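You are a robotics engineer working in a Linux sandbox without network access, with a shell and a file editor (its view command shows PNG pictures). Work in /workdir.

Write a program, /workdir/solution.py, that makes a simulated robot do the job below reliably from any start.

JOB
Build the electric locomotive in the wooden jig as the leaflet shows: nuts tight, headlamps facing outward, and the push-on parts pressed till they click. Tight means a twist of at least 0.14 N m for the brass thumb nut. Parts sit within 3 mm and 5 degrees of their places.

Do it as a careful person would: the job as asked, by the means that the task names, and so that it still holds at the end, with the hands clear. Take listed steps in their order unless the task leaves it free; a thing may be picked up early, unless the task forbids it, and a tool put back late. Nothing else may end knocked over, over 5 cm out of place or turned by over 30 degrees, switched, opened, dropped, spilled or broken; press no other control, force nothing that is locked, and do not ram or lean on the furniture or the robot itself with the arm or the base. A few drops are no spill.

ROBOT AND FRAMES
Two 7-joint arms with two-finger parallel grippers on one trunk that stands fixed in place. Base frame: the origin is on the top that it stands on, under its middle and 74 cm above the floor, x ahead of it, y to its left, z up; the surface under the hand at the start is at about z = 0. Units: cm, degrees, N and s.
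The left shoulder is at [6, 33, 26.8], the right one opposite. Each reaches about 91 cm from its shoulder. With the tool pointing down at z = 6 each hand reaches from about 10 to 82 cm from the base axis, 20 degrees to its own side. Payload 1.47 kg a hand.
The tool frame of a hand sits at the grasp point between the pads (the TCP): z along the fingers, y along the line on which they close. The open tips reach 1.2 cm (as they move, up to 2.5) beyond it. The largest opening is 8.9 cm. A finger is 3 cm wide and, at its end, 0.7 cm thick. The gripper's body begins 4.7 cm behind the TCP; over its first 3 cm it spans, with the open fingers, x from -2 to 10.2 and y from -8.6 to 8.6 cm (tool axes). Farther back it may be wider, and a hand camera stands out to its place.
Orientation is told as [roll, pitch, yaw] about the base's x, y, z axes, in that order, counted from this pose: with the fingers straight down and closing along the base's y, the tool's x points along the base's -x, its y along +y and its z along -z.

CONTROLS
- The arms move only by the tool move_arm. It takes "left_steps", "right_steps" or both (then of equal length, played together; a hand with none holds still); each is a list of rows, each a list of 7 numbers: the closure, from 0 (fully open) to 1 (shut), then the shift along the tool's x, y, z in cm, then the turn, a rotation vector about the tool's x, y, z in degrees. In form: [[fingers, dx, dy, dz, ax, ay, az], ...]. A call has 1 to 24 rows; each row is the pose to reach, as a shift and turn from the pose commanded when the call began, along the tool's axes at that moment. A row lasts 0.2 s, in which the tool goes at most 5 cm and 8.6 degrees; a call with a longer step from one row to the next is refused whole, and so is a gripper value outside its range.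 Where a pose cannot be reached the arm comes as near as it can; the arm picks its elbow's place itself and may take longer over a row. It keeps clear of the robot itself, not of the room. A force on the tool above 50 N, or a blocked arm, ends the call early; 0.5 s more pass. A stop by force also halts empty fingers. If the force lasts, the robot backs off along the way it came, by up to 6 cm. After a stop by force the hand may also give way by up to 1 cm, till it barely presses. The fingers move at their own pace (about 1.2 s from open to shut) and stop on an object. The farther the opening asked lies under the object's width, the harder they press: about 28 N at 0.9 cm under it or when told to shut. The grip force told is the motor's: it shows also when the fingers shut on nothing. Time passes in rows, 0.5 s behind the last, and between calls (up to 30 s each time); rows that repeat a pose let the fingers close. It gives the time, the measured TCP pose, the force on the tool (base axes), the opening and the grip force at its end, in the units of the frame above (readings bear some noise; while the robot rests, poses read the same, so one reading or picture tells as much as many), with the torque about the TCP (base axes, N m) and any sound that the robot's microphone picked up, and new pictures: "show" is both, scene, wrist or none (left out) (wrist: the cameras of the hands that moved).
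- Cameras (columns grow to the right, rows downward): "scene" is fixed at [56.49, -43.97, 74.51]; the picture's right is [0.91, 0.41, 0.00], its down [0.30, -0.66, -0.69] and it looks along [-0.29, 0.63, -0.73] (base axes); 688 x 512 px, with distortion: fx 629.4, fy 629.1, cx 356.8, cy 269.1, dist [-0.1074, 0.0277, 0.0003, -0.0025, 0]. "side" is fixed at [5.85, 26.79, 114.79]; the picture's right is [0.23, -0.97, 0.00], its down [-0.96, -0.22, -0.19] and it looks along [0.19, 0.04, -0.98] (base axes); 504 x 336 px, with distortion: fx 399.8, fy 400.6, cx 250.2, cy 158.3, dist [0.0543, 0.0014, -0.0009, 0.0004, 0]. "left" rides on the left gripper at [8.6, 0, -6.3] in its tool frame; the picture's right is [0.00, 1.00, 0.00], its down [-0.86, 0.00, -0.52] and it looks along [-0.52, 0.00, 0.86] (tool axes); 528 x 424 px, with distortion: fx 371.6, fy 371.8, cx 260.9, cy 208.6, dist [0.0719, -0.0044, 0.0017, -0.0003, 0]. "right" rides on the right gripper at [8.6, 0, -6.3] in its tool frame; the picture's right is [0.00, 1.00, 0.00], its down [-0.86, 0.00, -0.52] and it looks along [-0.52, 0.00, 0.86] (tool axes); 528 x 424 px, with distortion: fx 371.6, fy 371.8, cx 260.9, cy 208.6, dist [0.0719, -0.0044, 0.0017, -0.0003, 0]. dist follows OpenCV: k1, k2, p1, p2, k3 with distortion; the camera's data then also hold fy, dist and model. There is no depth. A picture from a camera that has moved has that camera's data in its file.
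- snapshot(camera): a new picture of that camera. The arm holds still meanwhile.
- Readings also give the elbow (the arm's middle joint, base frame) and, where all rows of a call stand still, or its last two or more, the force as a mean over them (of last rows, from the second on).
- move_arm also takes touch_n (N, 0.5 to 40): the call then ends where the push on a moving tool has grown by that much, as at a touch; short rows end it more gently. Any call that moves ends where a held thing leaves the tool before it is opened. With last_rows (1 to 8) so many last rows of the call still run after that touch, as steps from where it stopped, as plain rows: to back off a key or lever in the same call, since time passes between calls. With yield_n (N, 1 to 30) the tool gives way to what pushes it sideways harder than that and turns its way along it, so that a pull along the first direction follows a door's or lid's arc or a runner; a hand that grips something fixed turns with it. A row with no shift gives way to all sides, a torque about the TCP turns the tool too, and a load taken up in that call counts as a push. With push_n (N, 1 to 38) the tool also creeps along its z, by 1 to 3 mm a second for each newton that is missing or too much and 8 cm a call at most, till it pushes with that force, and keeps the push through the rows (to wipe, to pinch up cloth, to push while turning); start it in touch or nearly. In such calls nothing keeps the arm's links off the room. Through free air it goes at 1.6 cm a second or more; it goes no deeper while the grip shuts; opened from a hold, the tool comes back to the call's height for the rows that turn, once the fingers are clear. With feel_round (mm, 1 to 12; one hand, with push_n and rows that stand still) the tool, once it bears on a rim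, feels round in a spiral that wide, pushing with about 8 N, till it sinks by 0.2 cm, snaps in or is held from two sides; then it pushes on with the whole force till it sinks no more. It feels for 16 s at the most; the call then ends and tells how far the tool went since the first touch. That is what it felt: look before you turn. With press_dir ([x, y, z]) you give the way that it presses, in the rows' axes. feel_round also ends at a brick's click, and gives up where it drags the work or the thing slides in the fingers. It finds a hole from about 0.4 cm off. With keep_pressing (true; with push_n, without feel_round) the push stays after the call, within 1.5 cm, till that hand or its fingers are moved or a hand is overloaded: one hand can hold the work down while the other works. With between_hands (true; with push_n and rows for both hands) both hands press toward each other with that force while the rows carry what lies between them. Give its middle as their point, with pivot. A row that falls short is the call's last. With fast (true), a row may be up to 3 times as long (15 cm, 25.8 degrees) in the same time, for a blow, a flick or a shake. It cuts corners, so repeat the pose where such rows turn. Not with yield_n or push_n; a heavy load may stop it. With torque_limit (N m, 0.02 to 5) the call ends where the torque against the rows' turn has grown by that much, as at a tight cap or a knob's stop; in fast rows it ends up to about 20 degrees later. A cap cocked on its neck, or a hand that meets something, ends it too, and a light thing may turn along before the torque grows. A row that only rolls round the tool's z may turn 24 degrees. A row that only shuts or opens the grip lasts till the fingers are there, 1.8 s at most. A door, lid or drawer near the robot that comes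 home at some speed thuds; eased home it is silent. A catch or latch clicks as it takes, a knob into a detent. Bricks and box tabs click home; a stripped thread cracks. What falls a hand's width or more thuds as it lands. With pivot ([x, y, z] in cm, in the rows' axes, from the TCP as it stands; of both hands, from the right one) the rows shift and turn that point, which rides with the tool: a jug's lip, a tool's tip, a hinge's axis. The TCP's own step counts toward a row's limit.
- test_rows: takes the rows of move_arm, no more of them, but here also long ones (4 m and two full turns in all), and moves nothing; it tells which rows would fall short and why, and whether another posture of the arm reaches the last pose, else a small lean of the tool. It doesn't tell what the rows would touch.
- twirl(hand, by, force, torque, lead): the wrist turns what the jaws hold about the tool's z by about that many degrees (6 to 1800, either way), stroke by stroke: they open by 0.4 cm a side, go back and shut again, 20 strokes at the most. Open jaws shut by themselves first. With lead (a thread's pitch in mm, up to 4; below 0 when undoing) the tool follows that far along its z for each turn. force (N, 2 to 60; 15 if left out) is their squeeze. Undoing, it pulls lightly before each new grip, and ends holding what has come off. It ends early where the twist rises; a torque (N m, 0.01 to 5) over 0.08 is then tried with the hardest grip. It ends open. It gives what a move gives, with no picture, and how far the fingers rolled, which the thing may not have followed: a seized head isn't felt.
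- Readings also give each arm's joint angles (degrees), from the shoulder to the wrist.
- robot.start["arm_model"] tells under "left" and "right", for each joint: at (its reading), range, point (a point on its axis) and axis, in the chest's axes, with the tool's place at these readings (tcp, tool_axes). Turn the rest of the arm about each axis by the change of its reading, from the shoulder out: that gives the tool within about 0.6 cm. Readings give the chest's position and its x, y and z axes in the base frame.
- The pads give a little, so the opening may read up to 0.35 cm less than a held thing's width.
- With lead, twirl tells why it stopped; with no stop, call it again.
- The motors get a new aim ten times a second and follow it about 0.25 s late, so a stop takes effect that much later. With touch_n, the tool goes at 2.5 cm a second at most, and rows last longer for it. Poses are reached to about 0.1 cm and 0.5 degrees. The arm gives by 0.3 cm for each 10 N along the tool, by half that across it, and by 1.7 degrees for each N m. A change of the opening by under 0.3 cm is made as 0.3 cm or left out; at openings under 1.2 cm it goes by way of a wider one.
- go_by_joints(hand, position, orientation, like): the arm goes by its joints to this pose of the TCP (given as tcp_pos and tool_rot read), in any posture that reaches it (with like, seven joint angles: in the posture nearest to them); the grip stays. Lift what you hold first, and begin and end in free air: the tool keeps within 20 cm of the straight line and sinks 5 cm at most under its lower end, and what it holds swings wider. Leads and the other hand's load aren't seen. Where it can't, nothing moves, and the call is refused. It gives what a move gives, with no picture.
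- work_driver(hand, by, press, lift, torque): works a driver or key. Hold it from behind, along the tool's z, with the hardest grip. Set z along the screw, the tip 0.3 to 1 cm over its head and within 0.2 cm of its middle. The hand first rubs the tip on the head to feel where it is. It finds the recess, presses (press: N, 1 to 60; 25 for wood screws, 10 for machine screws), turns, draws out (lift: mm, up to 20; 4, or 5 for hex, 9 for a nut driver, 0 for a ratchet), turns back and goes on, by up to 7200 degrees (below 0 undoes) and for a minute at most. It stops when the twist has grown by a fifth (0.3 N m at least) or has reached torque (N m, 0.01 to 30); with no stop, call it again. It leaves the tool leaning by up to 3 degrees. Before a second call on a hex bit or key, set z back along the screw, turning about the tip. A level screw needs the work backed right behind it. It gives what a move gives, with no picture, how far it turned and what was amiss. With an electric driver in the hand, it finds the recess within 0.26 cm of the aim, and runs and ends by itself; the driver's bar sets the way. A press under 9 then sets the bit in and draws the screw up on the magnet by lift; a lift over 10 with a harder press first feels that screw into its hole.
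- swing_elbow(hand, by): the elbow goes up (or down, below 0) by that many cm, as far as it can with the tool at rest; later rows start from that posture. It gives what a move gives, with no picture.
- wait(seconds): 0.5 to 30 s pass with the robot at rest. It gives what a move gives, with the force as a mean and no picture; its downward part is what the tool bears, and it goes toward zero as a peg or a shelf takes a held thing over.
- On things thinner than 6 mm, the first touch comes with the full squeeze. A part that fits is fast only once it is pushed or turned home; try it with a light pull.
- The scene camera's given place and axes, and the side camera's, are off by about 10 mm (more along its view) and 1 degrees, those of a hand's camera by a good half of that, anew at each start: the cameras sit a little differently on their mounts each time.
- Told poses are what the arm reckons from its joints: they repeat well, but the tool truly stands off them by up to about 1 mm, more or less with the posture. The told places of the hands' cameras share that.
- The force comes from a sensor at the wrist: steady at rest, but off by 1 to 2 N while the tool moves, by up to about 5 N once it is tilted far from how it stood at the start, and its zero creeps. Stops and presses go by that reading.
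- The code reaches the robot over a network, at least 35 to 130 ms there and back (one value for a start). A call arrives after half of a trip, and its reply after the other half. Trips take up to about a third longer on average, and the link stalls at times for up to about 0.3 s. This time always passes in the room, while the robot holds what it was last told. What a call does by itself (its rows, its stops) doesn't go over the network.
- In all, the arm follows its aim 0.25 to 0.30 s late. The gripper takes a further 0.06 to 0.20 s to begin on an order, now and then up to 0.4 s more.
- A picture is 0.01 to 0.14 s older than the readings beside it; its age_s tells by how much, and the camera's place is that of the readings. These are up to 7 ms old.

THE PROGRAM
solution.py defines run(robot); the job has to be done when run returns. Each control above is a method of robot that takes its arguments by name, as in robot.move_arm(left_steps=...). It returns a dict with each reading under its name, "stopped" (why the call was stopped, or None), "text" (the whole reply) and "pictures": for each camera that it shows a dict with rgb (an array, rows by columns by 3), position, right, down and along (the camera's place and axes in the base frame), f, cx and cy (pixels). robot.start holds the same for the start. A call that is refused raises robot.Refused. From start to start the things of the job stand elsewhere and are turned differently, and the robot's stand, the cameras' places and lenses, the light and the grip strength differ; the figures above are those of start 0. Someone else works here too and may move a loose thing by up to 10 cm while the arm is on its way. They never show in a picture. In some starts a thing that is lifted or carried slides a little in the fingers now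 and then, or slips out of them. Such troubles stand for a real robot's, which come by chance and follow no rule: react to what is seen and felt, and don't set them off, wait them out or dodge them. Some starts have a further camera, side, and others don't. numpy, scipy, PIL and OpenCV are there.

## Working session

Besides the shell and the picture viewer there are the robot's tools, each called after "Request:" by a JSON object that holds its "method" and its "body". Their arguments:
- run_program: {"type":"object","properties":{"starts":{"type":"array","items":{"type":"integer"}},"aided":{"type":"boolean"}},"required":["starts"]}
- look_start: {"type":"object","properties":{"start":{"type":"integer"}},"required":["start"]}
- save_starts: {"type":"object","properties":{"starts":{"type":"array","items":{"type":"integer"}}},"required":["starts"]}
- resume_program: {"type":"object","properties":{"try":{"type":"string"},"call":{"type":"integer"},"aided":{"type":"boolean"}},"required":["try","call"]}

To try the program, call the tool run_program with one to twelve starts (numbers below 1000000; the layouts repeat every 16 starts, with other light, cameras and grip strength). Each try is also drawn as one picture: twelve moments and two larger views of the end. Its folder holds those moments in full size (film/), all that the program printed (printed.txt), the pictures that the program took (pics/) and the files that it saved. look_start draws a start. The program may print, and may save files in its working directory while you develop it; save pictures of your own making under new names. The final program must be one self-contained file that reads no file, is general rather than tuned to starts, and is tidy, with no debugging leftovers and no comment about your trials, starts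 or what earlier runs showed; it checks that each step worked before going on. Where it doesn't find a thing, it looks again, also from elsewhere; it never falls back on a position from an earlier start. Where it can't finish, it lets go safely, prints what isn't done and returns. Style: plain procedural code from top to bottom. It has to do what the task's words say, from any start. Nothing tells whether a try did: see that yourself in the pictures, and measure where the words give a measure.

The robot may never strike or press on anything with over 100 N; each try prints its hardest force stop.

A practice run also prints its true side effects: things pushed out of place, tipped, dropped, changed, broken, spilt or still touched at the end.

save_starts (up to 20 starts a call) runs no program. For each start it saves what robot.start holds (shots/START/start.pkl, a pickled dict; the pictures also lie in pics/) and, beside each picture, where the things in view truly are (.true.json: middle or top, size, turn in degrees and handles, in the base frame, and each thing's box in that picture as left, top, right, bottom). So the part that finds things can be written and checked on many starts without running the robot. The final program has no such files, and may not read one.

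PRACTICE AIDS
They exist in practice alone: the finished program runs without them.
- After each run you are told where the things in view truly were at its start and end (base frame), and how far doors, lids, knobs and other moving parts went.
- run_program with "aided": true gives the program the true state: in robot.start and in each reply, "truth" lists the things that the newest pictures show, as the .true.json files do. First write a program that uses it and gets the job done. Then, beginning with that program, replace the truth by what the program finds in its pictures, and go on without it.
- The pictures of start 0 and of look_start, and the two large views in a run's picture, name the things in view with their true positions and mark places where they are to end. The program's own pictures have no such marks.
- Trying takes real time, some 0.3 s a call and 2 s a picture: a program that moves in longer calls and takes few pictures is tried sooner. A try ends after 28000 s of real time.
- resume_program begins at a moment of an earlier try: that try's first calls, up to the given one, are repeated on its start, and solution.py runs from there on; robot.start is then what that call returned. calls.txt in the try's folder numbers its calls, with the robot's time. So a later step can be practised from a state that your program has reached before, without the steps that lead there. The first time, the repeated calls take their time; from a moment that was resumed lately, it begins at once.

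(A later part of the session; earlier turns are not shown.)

```bash
cd /workdir && cat src/a_base.py src/b_solid.py src/c_parts.py
```

```text
"""Builds the model locomotive of the leaflet in its wooden jig.

The hand cameras map the table and are calibrated on the jig. Every part is then located by fitting a
geometric model to the pictures, picked up, checked in the hand, put on by feel and checked in its seat.
Units are cm, degrees and N. A pose is a 4 x 4 matrix.
"""
from functools import cache

import cv2
import numpy as np
from scipy import ndimage
from scipy.optimize import minimize
from scipy.spatial.transform import Rotation

HANDS = ("left", "right")
DOWN = np.diag([-1.0, 1.0, -1.0])
UP = np.array([0.0, 0.0, 1.0])
inv = np.linalg.inv
norm = np.linalg.norm
state = {}


# ---------------------------------------------------------------- poses

def pose(position=(0, 0, 0), turn=(0, 0, 0)):
    """A pose from a position and a rotation vector."""
    T = np.eye(4)
    T[:3, :3] = Rotation.from_rotvec(turn, degrees=True).as_matrix()
    T[:3, 3] = position
    return T


def flat(x, y, z=0.0, yaw=0.0):
    return pose((x, y, z), (0, 0, yaw))


def raised(T, height):
    return flat(0, 0, height) @ T


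def tool(position, yaw, tilt=0.0):
    """A hand pose with the fingers down; a positive tilt leans the wrist away from the camera."""
    T = flat(*position, yaw) @ pose(turn=(0, tilt, 0))
    T[:3, :3] = T[:3, :3] @ DOWN
    return T


def apply(T, points):
    return np.asarray(points) @ T[:3, :3].T + T[:3, 3]


def gap(A, B):
    """Shift and rotation vector from pose A to pose B, in the axes of A."""
    D = inv(A) @ B
    return np.r_[D[:3, 3], Rotation.from_matrix(D[:3, :3]).as_rotvec(degrees=True)]


def yaw_of(T):
    """The turn about the vertical of a hand or of an upright part."""
    return np.degrees(np.arctan2(-T[..., 0, 1], T[..., 1, 1]))


def lean_of(T):
    return np.degrees(np.arccos(np.clip(T[2, 2], -1, 1)))


def wrap(angle, period=360):
    return (angle + period / 2) % period - period / 2


def unit(v):
    return v / (norm(v, axis=-1, keepdims=True) + 1e-12)


# ---------------------------------------------------------------- solid models

def bar(axis, outline, start, end, paint, taper=1.0):
    """A convex solid: an outline in the two other axes, drawn out along one. With no length it is a mark."""
    outline = np.array(outline, float)
    top = outline.mean(0) + (outline - outline.mean(0)) * taper
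    k = "xyz".index(axis)
    mark = start == end
    start -= 0.004 * np.sign(end) * mark
    return [(np.insert(outline, k, start, axis=1), np.insert(top, k, end, axis=1), paint, mark)]


def rectangle(u0, u1, v0, v1):
    return [(u0, v0), (u1, v0), (u1, v1), (u0, v1)]


def box(x0, x1, y0, y1, z0, z1, paint):
    return bar("z", rectangle(x0, x1, y0, y1), z0, z1, paint)


def arc(u, v, radius, first, last, count):
    a = np.radians(np.linspace(first, last, count))
    return list(zip(u + radius * np.cos(a), v + radius * np.sin(a)))


def rod(axis, u, v, radius, start, end, paint, taper=1.0):
    sides = 28 if radius > 0.545 else 14
    return bar(axis, arc(u, v, radius, 0, 360, sides + 1)[:-1], start, end, paint, taper)


def pin(x, y, radius, foot, top, paint):
    return rod("z", x, y, radius, foot, top - 0.15, paint) + rod("z", x, y, radius, top - 0.15, top, paint, 0.6)


def wire(start, end, paint):
    along = unit(np.subtract(end, start))
    side = unit(np.cross(along, UP))
    ring = np.array(arc(0, 0, 0.06, 0, 315, 8)) @ np.array([side, np.cross(along, side)])
    return [(ring + start, ring + end, paint, False)]


def mirrored(axes, solids):
    for axis in axes:
        flip = np.where(np.arange(3) == "xyz".index(axis), -1, 1)
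        solids = solids + [(low * flip, high * flip, paint, mark) for low, high, paint, mark in solids]
    return solids


def depths(model, points):
    """How far each point lies outside each solid of a model (below 0 inside)."""
    return np.maximum.reduceat(points @ model["normals"].T - model["levels"], model["firsts"], axis=1)


def build_model(solids, spacing=0.15):
    """Face planes, points along the edges and points on the surface of a set of convex solids."""
    normals, levels, firsts, edges, skin = [], [], [], [], []
    for number, (low, high, paint, mark) in enumerate(solids):
        n = len(low)
        middle = (low + high).mean(0) / 2
        faces = [np.array([low[i], low[(i + 1) % n], high[(i + 1) % n], high[i]]) for i in range(n)] + [low, high]
        centres = np.array([face.mean(0) for face in faces])
        areas = np.array([np.cross(face, np.roll(face, -1, 0)).sum(0) / 2 for face in faces])
        out = unit(areas) * np.sign(((centres - middle) * areas).sum(1, keepdims=True))
        firsts.append(len(normals))
        normals += list(out)
        levels += list((out * centres).sum(1))
        lines = [(high[i], high[(i + 1) % n], i, n + 1) for i in range(n)]
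        if not mark:
            lines += [(low[i], low[(i + 1) % n], i, n) for i in range(n)]
            lines += [(low[i], high[i], i, (i - 1) % n) for i in range(n)]
        for a, b, f, g in lines:
            count = int(np.ceil(norm(b - a) / spacing))
            along = unit(b - a)
            inward = [unit(centres[k] - a - along * ((centres[k] - a) @ along)) for k in (f, g)]
            facts = np.r_[along, out[n + 1 if mark else f], out[g], inward[0], inward[1], number, norm(b - a) / count]
            edges += [np.r_[a + (b - a) * (k + 0.5) / count, facts] for k in range(count)]
        for k in [n + 1] if mark else range(n + 2):
            face = faces[k]
            count = max(1, int(norm(areas[k]) / (1.5 * spacing) ** 2))
            fans = np.cumsum(norm(np.cross(face - centres[k], np.roll(face, -1, 0) - centres[k]), axis=1))
            u, v = (np.arange(count) + 0.5) / count, (np.arange(count) * 0.618 + 0.45) % 1
            i = np.searchsorted(fans, u * fans[-1])
            w = ((u * fans[-1] - np.r_[0, fans][i]) / np.diff(np.r_[0, fans])[i])[:, None]
            rim = face[i] * (1 - w) + face[(i + 1) % len(face)] * w
            points = centres[k] + (rim - centres[k]) * np.sqrt(v)[:, None]
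            skin.append(np.c_[points, np.tile(np.r_[out[k], number, norm(areas[k]) / count], (count, 1))])
    corners = [np.vstack(solid[:2]) for solid in solids]
    model = dict(normals=np.array(normals), levels=np.array(levels), firsts=np.array(firsts), corners=corners,
                 paints=np.array([solid[2] for solid in solids]), marks=np.array([solid[3] for solid in solids]),
                 low=np.vstack(corners).min(0), high=np.vstack(corners).max(0))
    edges, skin = np.array(edges), np.vstack(skin)
    owner = edges[:, 18].astype(int)
    others = (np.arange(len(solids)) != owner[:, None]) & ~model["marks"]
    alike = model["paints"] == model["paints"][owner][:, None]
    real, bare = model["marks"][owner], []
    for out, inward in ((edges[:, 6:9], edges[:, 12:15]), (edges[:, 9:12], edges[:, 15:18])):
        def within(rise, run):
            return (depths(model, edges[:, :3] + 0.012 * out * rise + 0.03 * inward * run) < 0) & others
        bare.append(~within(1, 1).any(1))
        real = real | bare[-1] & ((~(within(-1, -1) & alike).any(1)) | within(1, -1).any(1))
    sharp = ((edges[:, 6:9] * edges[:, 9:12]).sum(1) < 0.85) | model["marks"][owner]
    edges[~bare[0], 6:9], edges[~bare[1], 9:12] = edges[~bare[0], 9:12], edges[~bare[1], 6:9]
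    edges = edges[real]
    model.update(edge=edges[:, :3], along=edges[:, 3:6], side_a=edges[:, 6:9], side_b=edges[:, 9:12],
                 owner=owner[real], length=edges[:, 19], sharp=sharp[real])
    owner = skin[:, 6].astype(int)
    covering = np.where(model["marks"], np.arange(len(solids)) > owner[:, None], np.arange(len(solids)) != owner[:, None])
    under = depths(model, skin[:, :3] + 0.003 * skin[:, 3:6]) < np.where(model["marks"], 0.02, 0)
    skin = skin[~(under & covering).any(1)]
    model.update(skin=skin[:, :3], facing=skin[:, 3:6], skin_owner=skin[:, 6].astype(int), area=skin[:, 7],
                 centre=np.average(skin[:, :3], 0, skin[:, 7]))
    model["limits"] = np.float32([PAINTS[paint] for paint in model["paints"]])[model["skin_owner"]]
    return model


def hidden(model, points, eye, owner=None):
    """Which points a model hides from an eye, all in the model's axes."""
    ray = eye - points
    start = points + 0.03 * unit(ray)
    with np.errstate(divide="ignore", invalid="ignore"):
        a, b = (model["low"] - start) / ray, (model["high"] - start) / ray
    near = np.minimum(a, b).max(1).clip(0) < np.maximum(a, b).min(1).clip(None, 1)
    normals, levels = model["normals"].astype(np.float32), model["levels"].astype(np.float32)
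    here = start[near].astype(np.float32) @ normals.T - levels
    there = normals @ eye.astype(np.float32) - levels
    with np.errstate(divide="ignore", invalid="ignore"):
        cross = here / (here - there)
    enter = np.maximum.reduceat(np.where(here > 0, np.where(there > 0, 2, cross), 0), model["firsts"], axis=1)
    leave = np.minimum.reduceat(np.where((here <= 0) & (there > 0), cross, 1), model["firsts"], axis=1)
    hit = (enter < leave) & ~model["marks"]
    if owner is not None:
        hit[np.arange(len(hit)), owner[near]] = False
    near[near] = hit.any(1)
    return near


# ---------------------------------------------------------------- the parts
# Each stands upright on z = 0 with x along the locomotive; bonnet, coupling and lamp face +x.

def shape_finger():
    pad = arc(1.13, -0.45, 0.34, 0, 90, 4) + arc(-1.13, -0.45, 0.34, 90, 180, 4) + [(-1.46, -3.6), (1.46, -3.6)]
    plate = arc(1.13, -0.37, 0.44, 0, 90, 4) + arc(-1.13, -0.37, 0.44, 90, 180, 4) + [(-1.56, -4.0), (1.56, -4.0)]
    return (bar("y", pad, 0, 0.22, "black") + bar("y", plate, 0.22, 0.71, "black")
            + box(-0.85, 0.85, 0.71, 1.34, -5.0, -1.15, "black"))


def shape_leaflet():
    return bar("y", [(0, 0), (18.3, 0), (18.3, 26.3), (14.0, 26.3)], -21.0, 21.0, "paper")


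def shape_jig():
    cheek = [(1.25, 2.6), (1.88, 2.6), (1.88, 3.75), (1.55, 3.75), (1.25, 3.15)]
    stop = [(8.45, 2.6), (9.08, 2.6), (9.08, 3.75), (8.75, 3.75), (8.45, 3.15)]
    return (box(-11.5, 11.5, -3.8, 3.8, 0, 1.2, "beech")
            + mirrored("x", box(6.2, 9.08, -1.88, 1.88, 1.2, 2.6, "beech") + bar("y", stop, -1.18, 1.18, "beech"))
            + mirrored("xy", bar("x", cheek, 6.2, 8.22, "beech") + rod("z", 10.4, 2.7, 0.38, 1.25, 1.25, "steel")))


def shape_chassis():
    inner = [(1.4, 0.75), (3.36, 0.75), (3.36, 2.15), (3.1, 2.8), (1.4, 2.8)]
    outer = [(3.84, 0.75), (5.0, 0.75), (5.0, 2.8), (4.1, 2.8), (3.84, 2.15)]
    return (box(-5.0, 5.0, -0.9, 0.9, 0, 0.3, "grey") + box(-2.2, 2.2, -0.9, 0.9, 0.3, 1.2, "grey")
            + mirrored("y", box(-5.0, 5.0, 0.9, 1.2, 0, 0.75, "grey") + box(-1.4, 1.4, 0.9, 1.2, 0.75, 1.52, "grey"))
            + mirrored("xy", bar("y", inner, 0.9, 1.2, "grey") + bar("y", outer, 0.9, 1.2, "grey"))
            + mirrored("x", box(5.0, 8.4, -1.2, 1.2, 0, 2.8, "grey") + box(2.2, 2.4, -0.9, 0.9, 0.3, 1.92, "grey")
                       + pin(6.4, 0, 0.25, 2.8, 5.5, "steel")))


def shape_wheelset():
    wheel = (rod("y", 0, 1.45, 1.45, 1.44, 1.52, "steel") + rod("y", 0, 1.45, 1.3, 1.52, 1.9, "steel")
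             + rod("y", 0, 1.45, 1.12, 1.9, 1.9, "red") + rod("y", 0, 1.45, 0.78, 1.44, 1.25, "black", 0.3))
    return (mirrored("y", wheel) + rod("y", 0, 1.45, 0.2, -1.25, 1.25, "steel")
            + rod("y", 0, 1.45, 0.78, -0.25, 0.25, "brass"))


def shape_motor():
    can = [(0.85, 0.3), (0.85, 1.7), (0.6, 2.0), (-0.6, 2.0), (-0.85, 1.7), (-0.85, 0.3), (-0.6, 0), (0.6, 0)]
    end = (bar("x", can, 1.71, 1.99, "black") + rod("x", 0, 1.0, 0.1, 1.99, 2.9, "steel")
           + rod("x", 0, 1.0, 0.38, 2.9, 4.5, "brass"))
    return bar("x", can, -1.71, 1.71, "steel") + mirrored("x", end) + box(-0.9, 0.9, -0.35, 0.35, 2.0, 2.0, "brass")


def shape_footplate():
    end = (box(2.42, 10.0, -2.9, 2.9, 1.3, 1.6, "black") + rod("z", 6.4, 0, 0.31, 1.6, 1.6, "dark")
           + bar("y", [(3.3, 1.6), (3.66, 1.6), (3.5, 2.11), (3.41, 2.11)], -1.91, 1.91, "black")
           + bar("y", [(8.52, 1.6), (8.85, 1.6), (8.66, 2.11), (8.55, 2.11)], -1.91, 1.91, "black")
           + box(9.7, 10.0, -2.9, 2.9, 0, 1.3, "red") + box(10.0, 11.3, -0.6, 0.6, 0.15, 0.48, "black")
           + pin(10.75, 0, 0.18, 0.48, 1.4, "steel"))
    side = (box(-2.42, 2.42, 1.01, 2.9, 1.3, 1.6, "black") + box(-9.7, 9.7, 2.7, 2.9, 0.7, 1.3, "black")
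            + pin(0, 1.55, 0.18, 1.6, 2.25, "brass")
            + bar("x", [(2.2, 1.6), (2.53, 1.6), (2.41, 2.11), (2.3, 2.11)], -2.6, 2.6, "black"))
    buffer = rod("x", 2.05, 0.62, 0.17, 10.0, 10.55, "black") + rod("x", 2.05, 0.62, 0.41, 10.55, 10.74, "black")
    return mirrored("x", end) + mirrored("y", side) + mirrored("xy", buffer)


def shape_disc():
    return rod("z", 0, 0, 1.7, 0, 1.4, "grey") + rod("z", 0, 0, 0.28, 1.4, 1.4, "dark")


def shape_nut():
    return (rod("z", 0, 0, 0.76, 0, 0.22, "brass") + rod("z", 0, 0, 1.1, 0.22, 1.1, "brass")
            + rod("z", 0, 0, 0.28, 1.1, 1.1, "dark") + rod("z", 0, 0, 0.28, -0.001, -0.001, "dark"))


def shape_board():
    pads = box(0.65, 0.85, 1.4, 1.82, 1.0, 1.0, "steel") + box(0.95, 1.15, 1.4, 1.82, 1.0, 1.0, "steel")
    end = box(-1.3, 1.3, 1.05, 2.05, 0, 0.86, "black") + box(-0.4, 0.4, 1.29, 1.86, 1.0, 1.0, "black")
    return (box(-1.3, 1.3, -2.05, 2.05, 0.86, 1.0, "green") + mirrored("y", end) + mirrored("xy", pads)
            + pin(0, 0, 0.2, 1.0, 1.7, "brass"))


def shape_speaker():
    return (rod("z", 0, 0, 0.8, 0, 0.9, "steel") + rod("z", 0, 0, 1.1, 0.9, 1.4, "black")
            + rod("z", 0, 0, 1.1, 1.4, 1.4, "steel") + rod("z", 0, 0, 0.94, 1.4, 1.4, "black")
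            + rod("z", 0, 0, 0.22, -0.001, -0.001, "dark"))


def shape_cab():
    def windows(axis, face, spans):
        return sum((bar(axis, rectangle(a, b, 3.5, 4.67), face, face, "dark") for a, b in spans), [])
    side = (box(-2.95, 2.95, 2.55, 2.8, 0, 2.72, "red") + box(-2.95, 2.95, 2.55, 2.8, 2.72, 5.2, "cream")
            + windows("y", 2.8, [(-2.5, -1.04), (-0.73, 0.73), (1.04, 2.5)]))
    end = (box(2.7, 2.95, -2.55, 2.55, 0, 2.72, "red") + box(2.7, 2.95, -2.55, 2.55, 2.72, 5.2, "cream")
           + windows("x", 2.95, [(-2.14, -0.25), (0.25, 2.14)]))
    return mirrored("y", side) + mirrored("x", end)


def shape_bonnet():
    shell = [(-2.2, 0), (2.2, 0)] + arc(1.5, 2.5, 0.7, 0, 90, 5) + arc(-1.5, 2.5, 0.7, 90, 180, 5)
    return (bar("x", shell, -3.1, 3.1, "red") + pin(2.0, 0, 0.2, 3.2, 3.9, "brass")
            + bar("x", rectangle(-1.2, 1.2, 0.8, 2.6), 3.1, 3.1, "dark")
            + mirrored("y", bar("y", rectangle(-3.05, 3.05, 0.45, 0.75), 2.2, 2.2, "cream")))


def shape_coupling():
    return (box(-0.6, 0.6, -0.6, 0.6, 0, 1.5, "iron") + rod("z", 0, 0, 0.22, 1.5, 1.5, "dark")
            + box(0.6, 1.8, -0.19, 0.19, 0, 0.4, "iron") + box(1.43, 1.8, -0.19, 0.19, 0.4, 1.0, "iron")
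            + box(1.15, 1.43, -0.19, 0.19, 0.7, 1.0, "iron"))


def shape_roof():
    vault = [(-2.9, 0.6), (2.9, 0.6), (2.9, 1.0), (2.1, 1.25), (0.9, 1.4), (-0.9, 1.4), (-2.1, 1.25), (-2.9, 1.0)]
    return (box(-2.65, 2.65, -2.5, 2.5, 0, 0.6, "grey") + bar("x", vault, -3.3, 3.3, "grey")
            + box(-2.0, 2.0, -1.4, 1.4, 1.2, 2.1, "grey") + mirrored("x", pin(1.1, 0, 0.2, 2.1, 2.7, "steel")))


def shape_pantograph():
    base = [(1.2, 0), (1.2, 0.76), (1.06, 0.9), (-1.06, 0.9), (-1.2, 0.76), (-1.2, 0)]
    arms = (wire((0.76, 1.0, 0.9), (2.17, 0.91, 1.56), "steel") + wire((2.17, 0.91, 1.56), (0, 0.59, 2.52), "steel")
            + wire((0.2, 1.39, 2.6), (0.2, 1.79, 2.32), "red"))
    end = wire((0.2, -1.39, 2.6), (0.2, 1.39, 2.6), "red") + wire((2.17, -0.91, 1.56), (2.17, 0.91, 1.56), "steel")
    return (bar("x", base, -1.9, 1.9, "red") + mirrored("x", end + rod("z", 1.1, 0, 0.21, 0.9, 0.9, "dark"))
            + mirrored("xy", arms))


def shape_lamp():
    return (box(-0.58, 0.58, -0.58, 0.58, 0, 0.82, "black") + rod("x", 0, 1.4, 0.6, -0.44, 0.6, "black")
            + rod("x", 0, 1.4, 0.6, -0.44, -0.8, "black", 0.5) + rod("x", 0, 1.4, 0.65, 0.6, 0.7, "brass")
            + rod("x", 0, 1.4, 0.51, 0.7, 0.7, "cream") + rod("z", 0, 0, 0.22, -0.001, -0.001, "dark"))


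# Lowest and highest brightness, yellowness and redness of each paint, against the table's wood.
PAINTS = dict(black=(-9, -0.25, -0.5, 0.25, -0.13, 0.1), iron=(-1.6, 0.15, -0.5, 0.15, -0.13, 0.06),
              grey=(-1.1, 9, -0.5, -0.06, -0.13, 0.05), steel=(-1.0, 9, -0.5, 0.15, -0.11, 0.07),
              brass=(-0.8, 9, 0.08, 9, -0.3, 0.06), red=(-9, 0.3, -9, 9, 0.06, 9), green=(-9, 0.3, -9, 9, -9, -0.15),
              cream=(-1.2, 9, -0.22, 0.15, -0.1, 0.15), dark=(-9, -0.1, -9, 9, -9, 9),
              beech=(-0.8, 0.4, -0.1, 0.25, 0.028, 0.2), paper=(-1.0, 9, -0.5, -0.08, -0.12, 0.06))
MODELS = {name[6:]: build_model(make(), 0.5 if name == "shape_leaflet" else 0.15)
          for name, make in list(globals().items()) if name.startswith("shape_")}


def middle(kind, T):
    return apply(T, (MODELS[kind]["low"] + MODELS[kind]["high"]) / 2)


def extent(kind):
    return MODELS[kind]["high"] - MODELS[kind]["low"]
```

```bash
cd /workdir && cat src/f_room.py src/g_move.py src/e_arm.py
```

```text
# ---------------------------------------------------------------- keeping clear

CELL = 0.25
CORNER = np.array([-36.0, -84.0])
GRID = CORNER + CELL * (np.stack(np.meshgrid(np.arange(512), np.arange(800), indexing="ij"), -1) + 0.5)
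BALLS = np.array([7.2, 7.0, 8.2, 6.2, 6.2, 6.5, 6.5, 7.5, 6.5, 6.5, 6.5, 7.0, 5.0, 5.6, 3.5, 2.5, 3.0, 3.0])


def cells(points, size=CELL):
    i = np.floor((points[..., :2] - CORNER) / size).astype(np.int32)
    return tuple(np.clip(i[..., k], 0, int(GRID.shape[k] * CELL / size) - 1) for k in (0, 1))


def spread(heights, size, count):
    """A height map grown sideways and upward, cell by cell."""
    layers = [np.where(heights > 0, heights, -99).astype(np.float16)]
    for k in range(count):
        heights = cv2.dilate(heights, cv2.getStructuringElement(cv2.MORPH_CROSS if k % 2 else cv2.MORPH_RECT, (3, 3)))
        layers.append(np.where(heights > 0, heights + np.float32(k * size), -99).astype(np.float16))
    return np.stack(layers, -1)


def stamp(heights, kind, T):
    points = apply(T, np.vstack([MODELS[kind]["skin"], MODELS[kind]["edge"]]))
    np.maximum.at(heights, cells(points), points[:, 2])


def on_the_table(*but):
    but += (state["held"]["thing"],) if state["held"] else ()
    return [thing for thing in state["things"] if not any(thing is left_out for left_out in but)]


def solids_of(things):
    return [(thing["kind"], thing["pose"]) for thing in things]


def obstacles(*but, planned=(), clutter=1):
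    """The heights of all that stands on the table, finely for the hand and coarsely for the arm."""
    heights = state["clutter"] * clutter
    for kind, T in solids_of(on_the_table(*but)) + list(planned):
        stamp(heights, kind, T)
    coarse = heights.reshape(len(heights) // 4, 4, -1, 4).max((1, 3))
    return spread(heights, CELL, 10), spread(coarse, 1.0, 14)


def fixed_room(points):
    """How far points stay from the walls, the leaflet and the post between the arms."""
    x, y, z = np.moveaxis(points, -1, 0)
    far, left = state["walls"]
    stand = MODELS["leaflet"]
    leaflet = (apply(inv(state["leaflet"]), points) @ stand["normals"].T - stand["levels"]).max(-1) - 0.5
    foot = np.maximum(np.hypot(np.clip(np.abs(x) - 2.5, 0, None), y) - 6.5, z - 11)
    return np.minimum.reduce([far - x, left - y, leaflet, np.hypot(x, y) - 2.5, foot])


def room(layers, size, points):
    """How far points stay from all obstacles, as far as the layers tell."""
    cleared = (points[..., 2, None] > layers[cells(points, size)]).sum(-1)
    return np.minimum(np.maximum(cleared - 1, 0.1 * (cleared > 0)) * size, fixed_room(points).clip(0))


def lattice(xs, ys, zs):
    return np.stack(np.meshgrid(xs, ys, zs), -1).reshape(-1, 3)


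def finger_points(opening):
    tip, half = tip_depth(opening), opening / 2
    one = np.vstack([lattice(np.linspace(-1.5, 1.5, 7), [half, half + 0.7], [tip]),
                     lattice([-1.5, 1.5], [half, half + 0.7], tip - np.arange(0.5, 4.1, 0.7)),
                     lattice([-0.9, -0.3, 0.3, 0.9], [half + 1.4], [tip - 1.1, tip - 2.5, tip - 4])])
    return np.vstack([one, one * [1, -1, 1]])


def body_points(opening):
    knuckle, depth = np.interp(opening, [0, WIDEST], [5.6, 8.6]), np.interp(opening, [0, WIDEST], [-4.2, -6.0])
    links = [(x, y, z) for x in (-1.3, 0, 1.3) for y, z in np.linspace((opening / 2 + 1.4, tip_depth(opening) - 4),
                                                                       (knuckle, depth), 5)]
    one = np.vstack([links, lattice([-2, 0, 2], np.linspace(0, 5.2, 5), [-4.5]),
                     lattice([-3.6, 3.6], [0, 2.6, 5.2], [-11, -14]), lattice([-5.5, -3.1], [0, 1.3, 2.6], [-8.1, -11.6]),
                     lattice([4, 5.6, 7.2, 9, 10.8], [0, 1.3], [-6.2, -9.5])])
    return np.vstack([one, one * [1, -1, 1]])


def carried(poses, points):
    return np.einsum("nab,kb->nka", poses[:, :3, :3], points) + poses[:, None, :3, 3]


def balls(hand, angles):
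    """The middles of balls of radius BALLS that cover an arm from its foot to the camera and the knuckles."""
    T, joints, axes = forward(hand, angles)
    top, upper, elbow, wrist = (joints[:, k] for k in (0, 2, 3, 4))
    links = [top - 18 * UP, top - 10 * UP, top, top + 8 * axes[:, 1], top - 8 * axes[:, 1], (top + upper) / 2, upper, elbow,
             (2 * elbow + wrist) / 3, (elbow + 2 * wrist) / 3, wrist]
    ends = carried(T, np.array([(0, 0, -24), (0, 0, -16), (0, 0, -9), (0, 0, -2), (9, 0, -8), (0, 6, -5), (0, -6, -5)]))
    return np.concatenate([np.stack(links, 1), ends], 1)


def arm_room(hand, angles, maps, other_angles):
    """How far the arm stays from the room, from itself and from the other arm."""
    own, beside = balls(hand, angles), balls(other(hand), other_angles)
    apart = norm(own[:, 5:, None] - beside, axis=-1) - BALLS[5:, None] - BALLS
    folded = norm(own[:, 11:, None] - own[:, None, :3], axis=-1) - BALLS[11:, None] - BALLS[:3]
    around = np.minimum(room(maps[1], 1.0, own[:, 5:13]), own[:, 5:13, 2]) - BALLS[5:13]
    return np.minimum.reduce([apart.min((1, 2)) - 2, folded.min((1, 2)) - 1, around.min(1)])


def hand_room(poses, points, maps, floor):
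    """How far points that ride with the tool stay from obstacles; 0 where they come lower than floor."""
    if len(poses) > 200:
        return np.concatenate([hand_room(some, points, maps, floor) for some in np.array_split(poses, 2)])
    points = carried(poses, points)
    return np.where(points[..., 2] > floor, room(maps[0], CELL, points), 0).min(1)


# ---------------------------------------------------------------- moving through free air

TALLEST_PART = extent("chassis")[2]


def load_points(hand):
    """Points on the fingers and on what they hold, in the tool's axes."""
    points, held = finger_points(opening_of(hand)), state["held"]
    if held and held["hand"] == hand:
        points = np.vstack([points, apply(held["grip"], thinned(MODELS[held["thing"]["kind"]]["skin"], 400))])
    return points


def sweep(stops):
    """Closely spaced joint angles on the way through the given ones."""
    return np.vstack([np.linspace(a, b, 2 + int((np.abs(b - a) * [1, 1, 0.5, 0.7, 0.4, 0.4, 0.2]).max() / 1.2))
                      for a, b in zip(stops, stops[1:])])


def hand_gets_by(hand, stops, maps):
    """Whether hand and load keep their distance on the way by the joints, or as much of it as its two ends have."""
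    poses = forward(hand, sweep(stops))[0]
    floor = TALLEST_PART + 0.2 if norm(poses[:, :2, 3] - poses[0, :2, 3], axis=1).max() > 14 else 1.0
    for points, wanted in ((load_points(hand), 1.5), (body_points(opening_of(hand)), 2.0)):
        gaps = hand_room(poses, points, maps, floor)
        if gaps.min() + 0.01 < np.clip(min(gaps[0], gaps[-1]), 0.25, wanted):
            return False
    return True


def at_height(T, height):
    return raised(T, max(0.0, height - T[2, 3]))


def around_shoulder(hand, bearing, radius, height):
    place = shoulder(hand)[:2] + radius * np.array([np.cos(np.radians(bearing)), np.sin(np.radians(bearing))])
    return tool((*place, height), bearing + 180)


def bearing_of(hand, T):
    x, y = T[:2, 3] - shoulder(hand)[:2]
    return np.degrees(np.arctan2(y, x))


def swung(hand, T, bearing):
    hub = flat(*shoulder(hand))
    return hub @ flat(0, 0, 0, bearing - bearing_of(hand, T)) @ inv(hub) @ T


def detours(hand, *ends):
    """Stops between two poses: none, with the arm drawn in, or with its posture changed at one bearing."""
    bearings = [bearing_of(hand, T) for T in ends]
    drawn_in = [around_shoulder(hand, bearing, 35, max(T[2, 3], 12)) for bearing, T in zip(bearings, ends)]
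    return [[], drawn_in] + [[swung(hand, T, bearing) for T in ends] for bearing in bearings + [-40 * side_of(hand)]]


def find_way(hand, goal, maps):
    """The lowest clear way to a pose: straight up, by the joints, straight down. None if there is none."""
    start, now, best = hand_pose(hand), reading(hand, "joint angles"), (-np.inf, None)
    for detour in range(5):
        for height in (0, 8, 10, 12, 14, 16, 19, 22, 26, 30, 36):
            stops = [at_height(start, height), at_height(goal, height)]
            stops[1:1] = detours(hand, *stops)[detour]
            angles, strain = inverse(hand, stops)
            (lifted, lowered), (up, down) = inverse(hand, [stops[0], goal], [now, angles[-1]])
            angles[0], strain[0] = (lifted, up) if height > start[2, 3] else (now, 0)
            if strain.sum() + down < np.inf and hand_gets_by(hand, angles, maps):
                gaps = arm_room(hand, sweep([now, *angles, lowered]), maps, reading(other(hand), "joint angles"))
                if gaps.min() > max(best[0], min(gaps[0], 0) - 0.5):
                    best = gaps.min(), (stops, angles)
                if best[0] > min(gaps[0], gaps[-1], 2.5) - 0.6:
                    return best[1]
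    return best[1]


def checked(hand, reply, goal):
    if reply["stopped"] or norm(gap(hand_pose(hand), goal) * [1, 1, 1, 0.2, 0.2, 0.2]) > 1.0:
        raise Trouble(f"the {hand} arm stopped on its way: {reply['stopped']}")


def jump(hand, goal, angles):
    turn = Rotation.from_matrix(goal[:3, :3] @ DOWN).as_euler("xyz", degrees=True)
    checked(hand, command("go_by_joints", hand=hand, position=goal[:3, 3].tolist(), orientation=turn.tolist(),
                          like=angles.tolist()), goal)


def follow(hand, before, after, goal):
    """Goes from one posture to another by the joints; where that is refused, in short straight pieces."""
    try:
        jump(hand, goal, after)
    except Refusal:
        for T in list(forward(hand, sweep([before, after])[6:-3:6])[0]) + [goal]:
            checked(hand, glide(hand, T), T)


def travel(hand, goal):
    way = find_way(hand, goal, obstacles())
    if way is None:
        raise Trouble(f"the {hand} arm has no clear way")
    stops, angles = way
    if stops[0][2, 3] > hand_pose(hand)[2, 3] + 0.2:
        checked(hand, glide(hand, stops[0]), stops[0])
    for stop, before, after in zip(stops[1:], angles, angles[1:]):
        pieces = np.linspace(before, after, 2 + int(abs(after[0] - before[0]) / 55))
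        for first, last, T in zip(pieces, pieces[1:], list(forward(hand, pieces)[0][1:-1]) + [stop]):
            follow(hand, first, last, T)
    if stops[-1][2, 3] > goal[2, 3] + 0.01:
        checked(hand, glide(hand, goal, step=3.0), goal)


def with_room(hand, poses):
    """Those of the poses at which the arm, the hand and its load keep well clear of everything."""
    poses, maps = np.array(poses), obstacles()
    angles, strain = inverse(hand, poses)
    clear = np.isfinite(strain) & (arm_room(hand, angles, maps, reading(other(hand), "joint angles")) > 0.1)
    points = np.vstack([load_points(hand), finger_points(WIDEST), body_points(WIDEST)])
    return poses[clear & (hand_room(poses, points, maps, 1.0) >= 1)]


def travel_to_any(hand, poses):
    """Goes to the first of some poses to which there is a way. Returns whether there was one."""
    for goal in with_room(hand, poses)[:5]:
        if find_way(hand, goal, obstacles()):
            travel(hand, goal)
            return True
    return False


def parking(hand):
    bearing = np.interp(state["walls"][1], [56, 72], [15, 65]) if hand == "left" else -45
    return around_shoulder(hand, bearing, 27, 50)


def park(hand):
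    if norm(hand_pose(hand)[:3, 3] - parking(hand)[:3, 3]) > 2:
        travel(hand, parking(hand))


def camera_at(hand, position, yaw, tilt):
    T = tool(position, yaw, tilt)
    T[:3, 3] -= T[:3, :3] @ state["mount"][hand][:3, 3]
    return T


def looking_at(hand, point, distance, yaw, tilt):
    along = (tool((0, 0, 0), yaw, tilt) @ state["mount"][hand])[:3, 2]
    return camera_at(hand, point - distance * along, yaw, tilt)


# ---------------------------------------------------------------- the arms

WIDEST = 8.89
STRAIGHT = (34, 0)  # the angles at which the elbow and the wrist are straight


class Trouble(Exception):
    """A step did not go as planned."""


class Refusal(Trouble):
    """The robot would not make a move."""


def command(name, **arguments):
    try:
        reply = getattr(state["robot"], name)(**arguments)
    except state["robot"].Refused as refusal:
        raise Refusal(f"{name} was refused: {refusal}")
    if "left_tcp_pos" in reply:
        state["reading"] = reply
    state["clicks"] += "snap" in str(reply.get("heard"))
    if state["held"] and "left the tool" in str(reply.get("stopped")):
        raise Trouble(f"the {state['held']['thing']['kind']} slipped out of the fingers")
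    return reply


def reading(hand, name):
    return np.array(state["reading"][f"{hand}_{name}"], float)


def hand_pose(hand):
    T = pose(reading(hand, "tcp_pos"))
    T[:3, :3] = Rotation.from_euler("xyz", reading(hand, "tool_rot"), degrees=True).as_matrix() @ DOWN
    return T


def side_of(hand):
    return 1 if hand == "left" else -1


def other(hand):
    return HANDS[hand == "left"]


def shoulder(hand):
    return np.add(state["arms"][hand]["point"][0], state["chest"])


def forward(hand, angles):
    """For rows of joint angles: the tool's poses, and a point and the axis of each joint."""
    arm = state["arms"][hand]
    turns = np.radians(np.atleast_2d(angles) - arm["at"])[..., None, None]
    T, points, axes = pose(state["chest"]), [], []
    for joint, (point, axis) in enumerate(zip(np.array(arm["point"]), unit(np.array(arm["axis"])))):
        K = np.cross(np.eye(3), axis)
        step = np.tile(np.eye(4), (len(turns), 1, 1))
        step[:, :3, :3] += np.sin(turns[:, joint]) * K + (1 - np.cos(turns[:, joint])) * (K @ K)
        step[:, :3, 3] = point - step[:, :3, :3] @ point
        T = T @ step
        points.append(T[:, :3, :3] @ point + T[:, :3, 3])
        axes.append(T[:, :3, :3] @ axis)
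    grasp = pose(arm["tcp"])
    grasp[:3, :3] = np.transpose(arm["tool_axes"])
    return T @ grasp, np.stack(points, 1), np.stack(axes, 1)


def inverse(hand, poses, near=None, margin=5):
    """Joint angles with the elbow up for tool poses, and the strain of each posture (infinite if out of reach)."""
    poses = np.reshape(poses, (-1, 4, 4))
    low, high = np.transpose(state["arms"][hand]["range"])
    low[[3, 5]] = STRAIGHT
    wrist = poses[:, :3, 3] - 25 * poses[:, :3, 2] - shoulder(hand)
    bearing, radius = np.degrees(np.arctan2(wrist[:, 1], wrist[:, 0])), norm(wrist[:, :2], axis=1)
    q = np.zeros((len(poses), 7))
    q[:, 0] = -side_of(hand) * bearing
    q[:, 1] = np.interp(radius, [20, 45, 70], [-50, 0, 55])
    q[:, 3] = np.interp(radius, [20, 45, 70], [165, 125, 55])
    q[:, 5] = 180 - q[:, 1] - q[:, 3]
    q[:, 6] = side_of(hand) * wrap(yaw_of(poses) - bearing - 180)
    if near is not None:
        q[:] = near
    for _ in range(22):
        T, points, axes = forward(hand, q)
        twist = Rotation.from_matrix(poses[:, :3, :3] @ T[:, :3, :3].transpose(0, 2, 1)).as_rotvec()
        error = np.c_[poses[:, :3, 3] - T[:, :3, 3], 30 * twist]
        J = np.concatenate([np.cross(axes, T[:, None, :3, 3] - points), 30 * axes], 2)
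        excess = np.radians(q - np.clip(q, low + 20, high - 20))
        spring = np.where(excess != 0, 0.3, 0.0)
        pull = spring * excess
        spring[:, 2] += 0.02
        pull[:, 2] += 0.02 * np.radians(q[:, 2])
        damped = J @ J.transpose(0, 2, 1) + (spring + 0.05)[:, :, None] * np.eye(7)
        step = np.degrees(np.linalg.solve(damped, J @ error[..., None] - pull[..., None])[..., 0])
        q = np.clip(q + step * np.minimum(1, 20 / (np.abs(step).max(1, keepdims=True) + 1e-9)), low + 3, high - 3)
    spare = np.minimum(q - low, high - q)
    strain = (np.clip(1 - spare / 35, 0, None) ** 2).sum(1) * 3 + (q[:, 2] / 40) ** 2 + (q[:, 4] / 90) ** 2
    usual = (np.abs(q[:, 2]) < 50) | (near is not None)
    return q, np.where((norm(error, axis=1) < 0.1) & (spare.min(1) > margin) & usual, strain, np.inf)


def glide(hand, goal, step=4.5, hold=0, **options):
    """Moves the tool in a straight line; options go to move_arm."""
    way = gap(hand_pose(hand), goal)
    way[3:] *= norm(way[3:]) > 0.45
    count = int(max(1, np.ceil(norm(way[:3]) / step), np.ceil(norm(way[3:]) / 8)))
    if count + hold > 24:
        reply = glide(hand, hand_pose(hand) @ pose(way[:3] / 2, way[3:] / 2), step, **options)
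        return reply if reply["stopped"] else glide(hand, goal, step, hold, **options)
    rows = [[state["closure"][hand], *(way * min(k / count, 1)).tolist()] for k in range(1, count + hold + 1)]
    return command("move_arm", **{hand + "_steps": rows}, **options)


def stand_still(hand, rows, **options):
    return command("move_arm", **{hand + "_steps": [[state["closure"][hand], 0, 0, 0, 0, 0, 0]] * rows}, **options)


def set_fingers(hand, opening):
    state["closure"][hand] = float(np.clip(1 - opening / WIDEST, 0, 1))
    stand_still(hand, 2)


def opening_of(hand):
    return float(reading(hand, "opening"))


def look(hand):
    command("wait", seconds=0.5)
    return make_view(hand, command("snapshot", camera=hand)["pictures"][hand], opening_of(hand))
```

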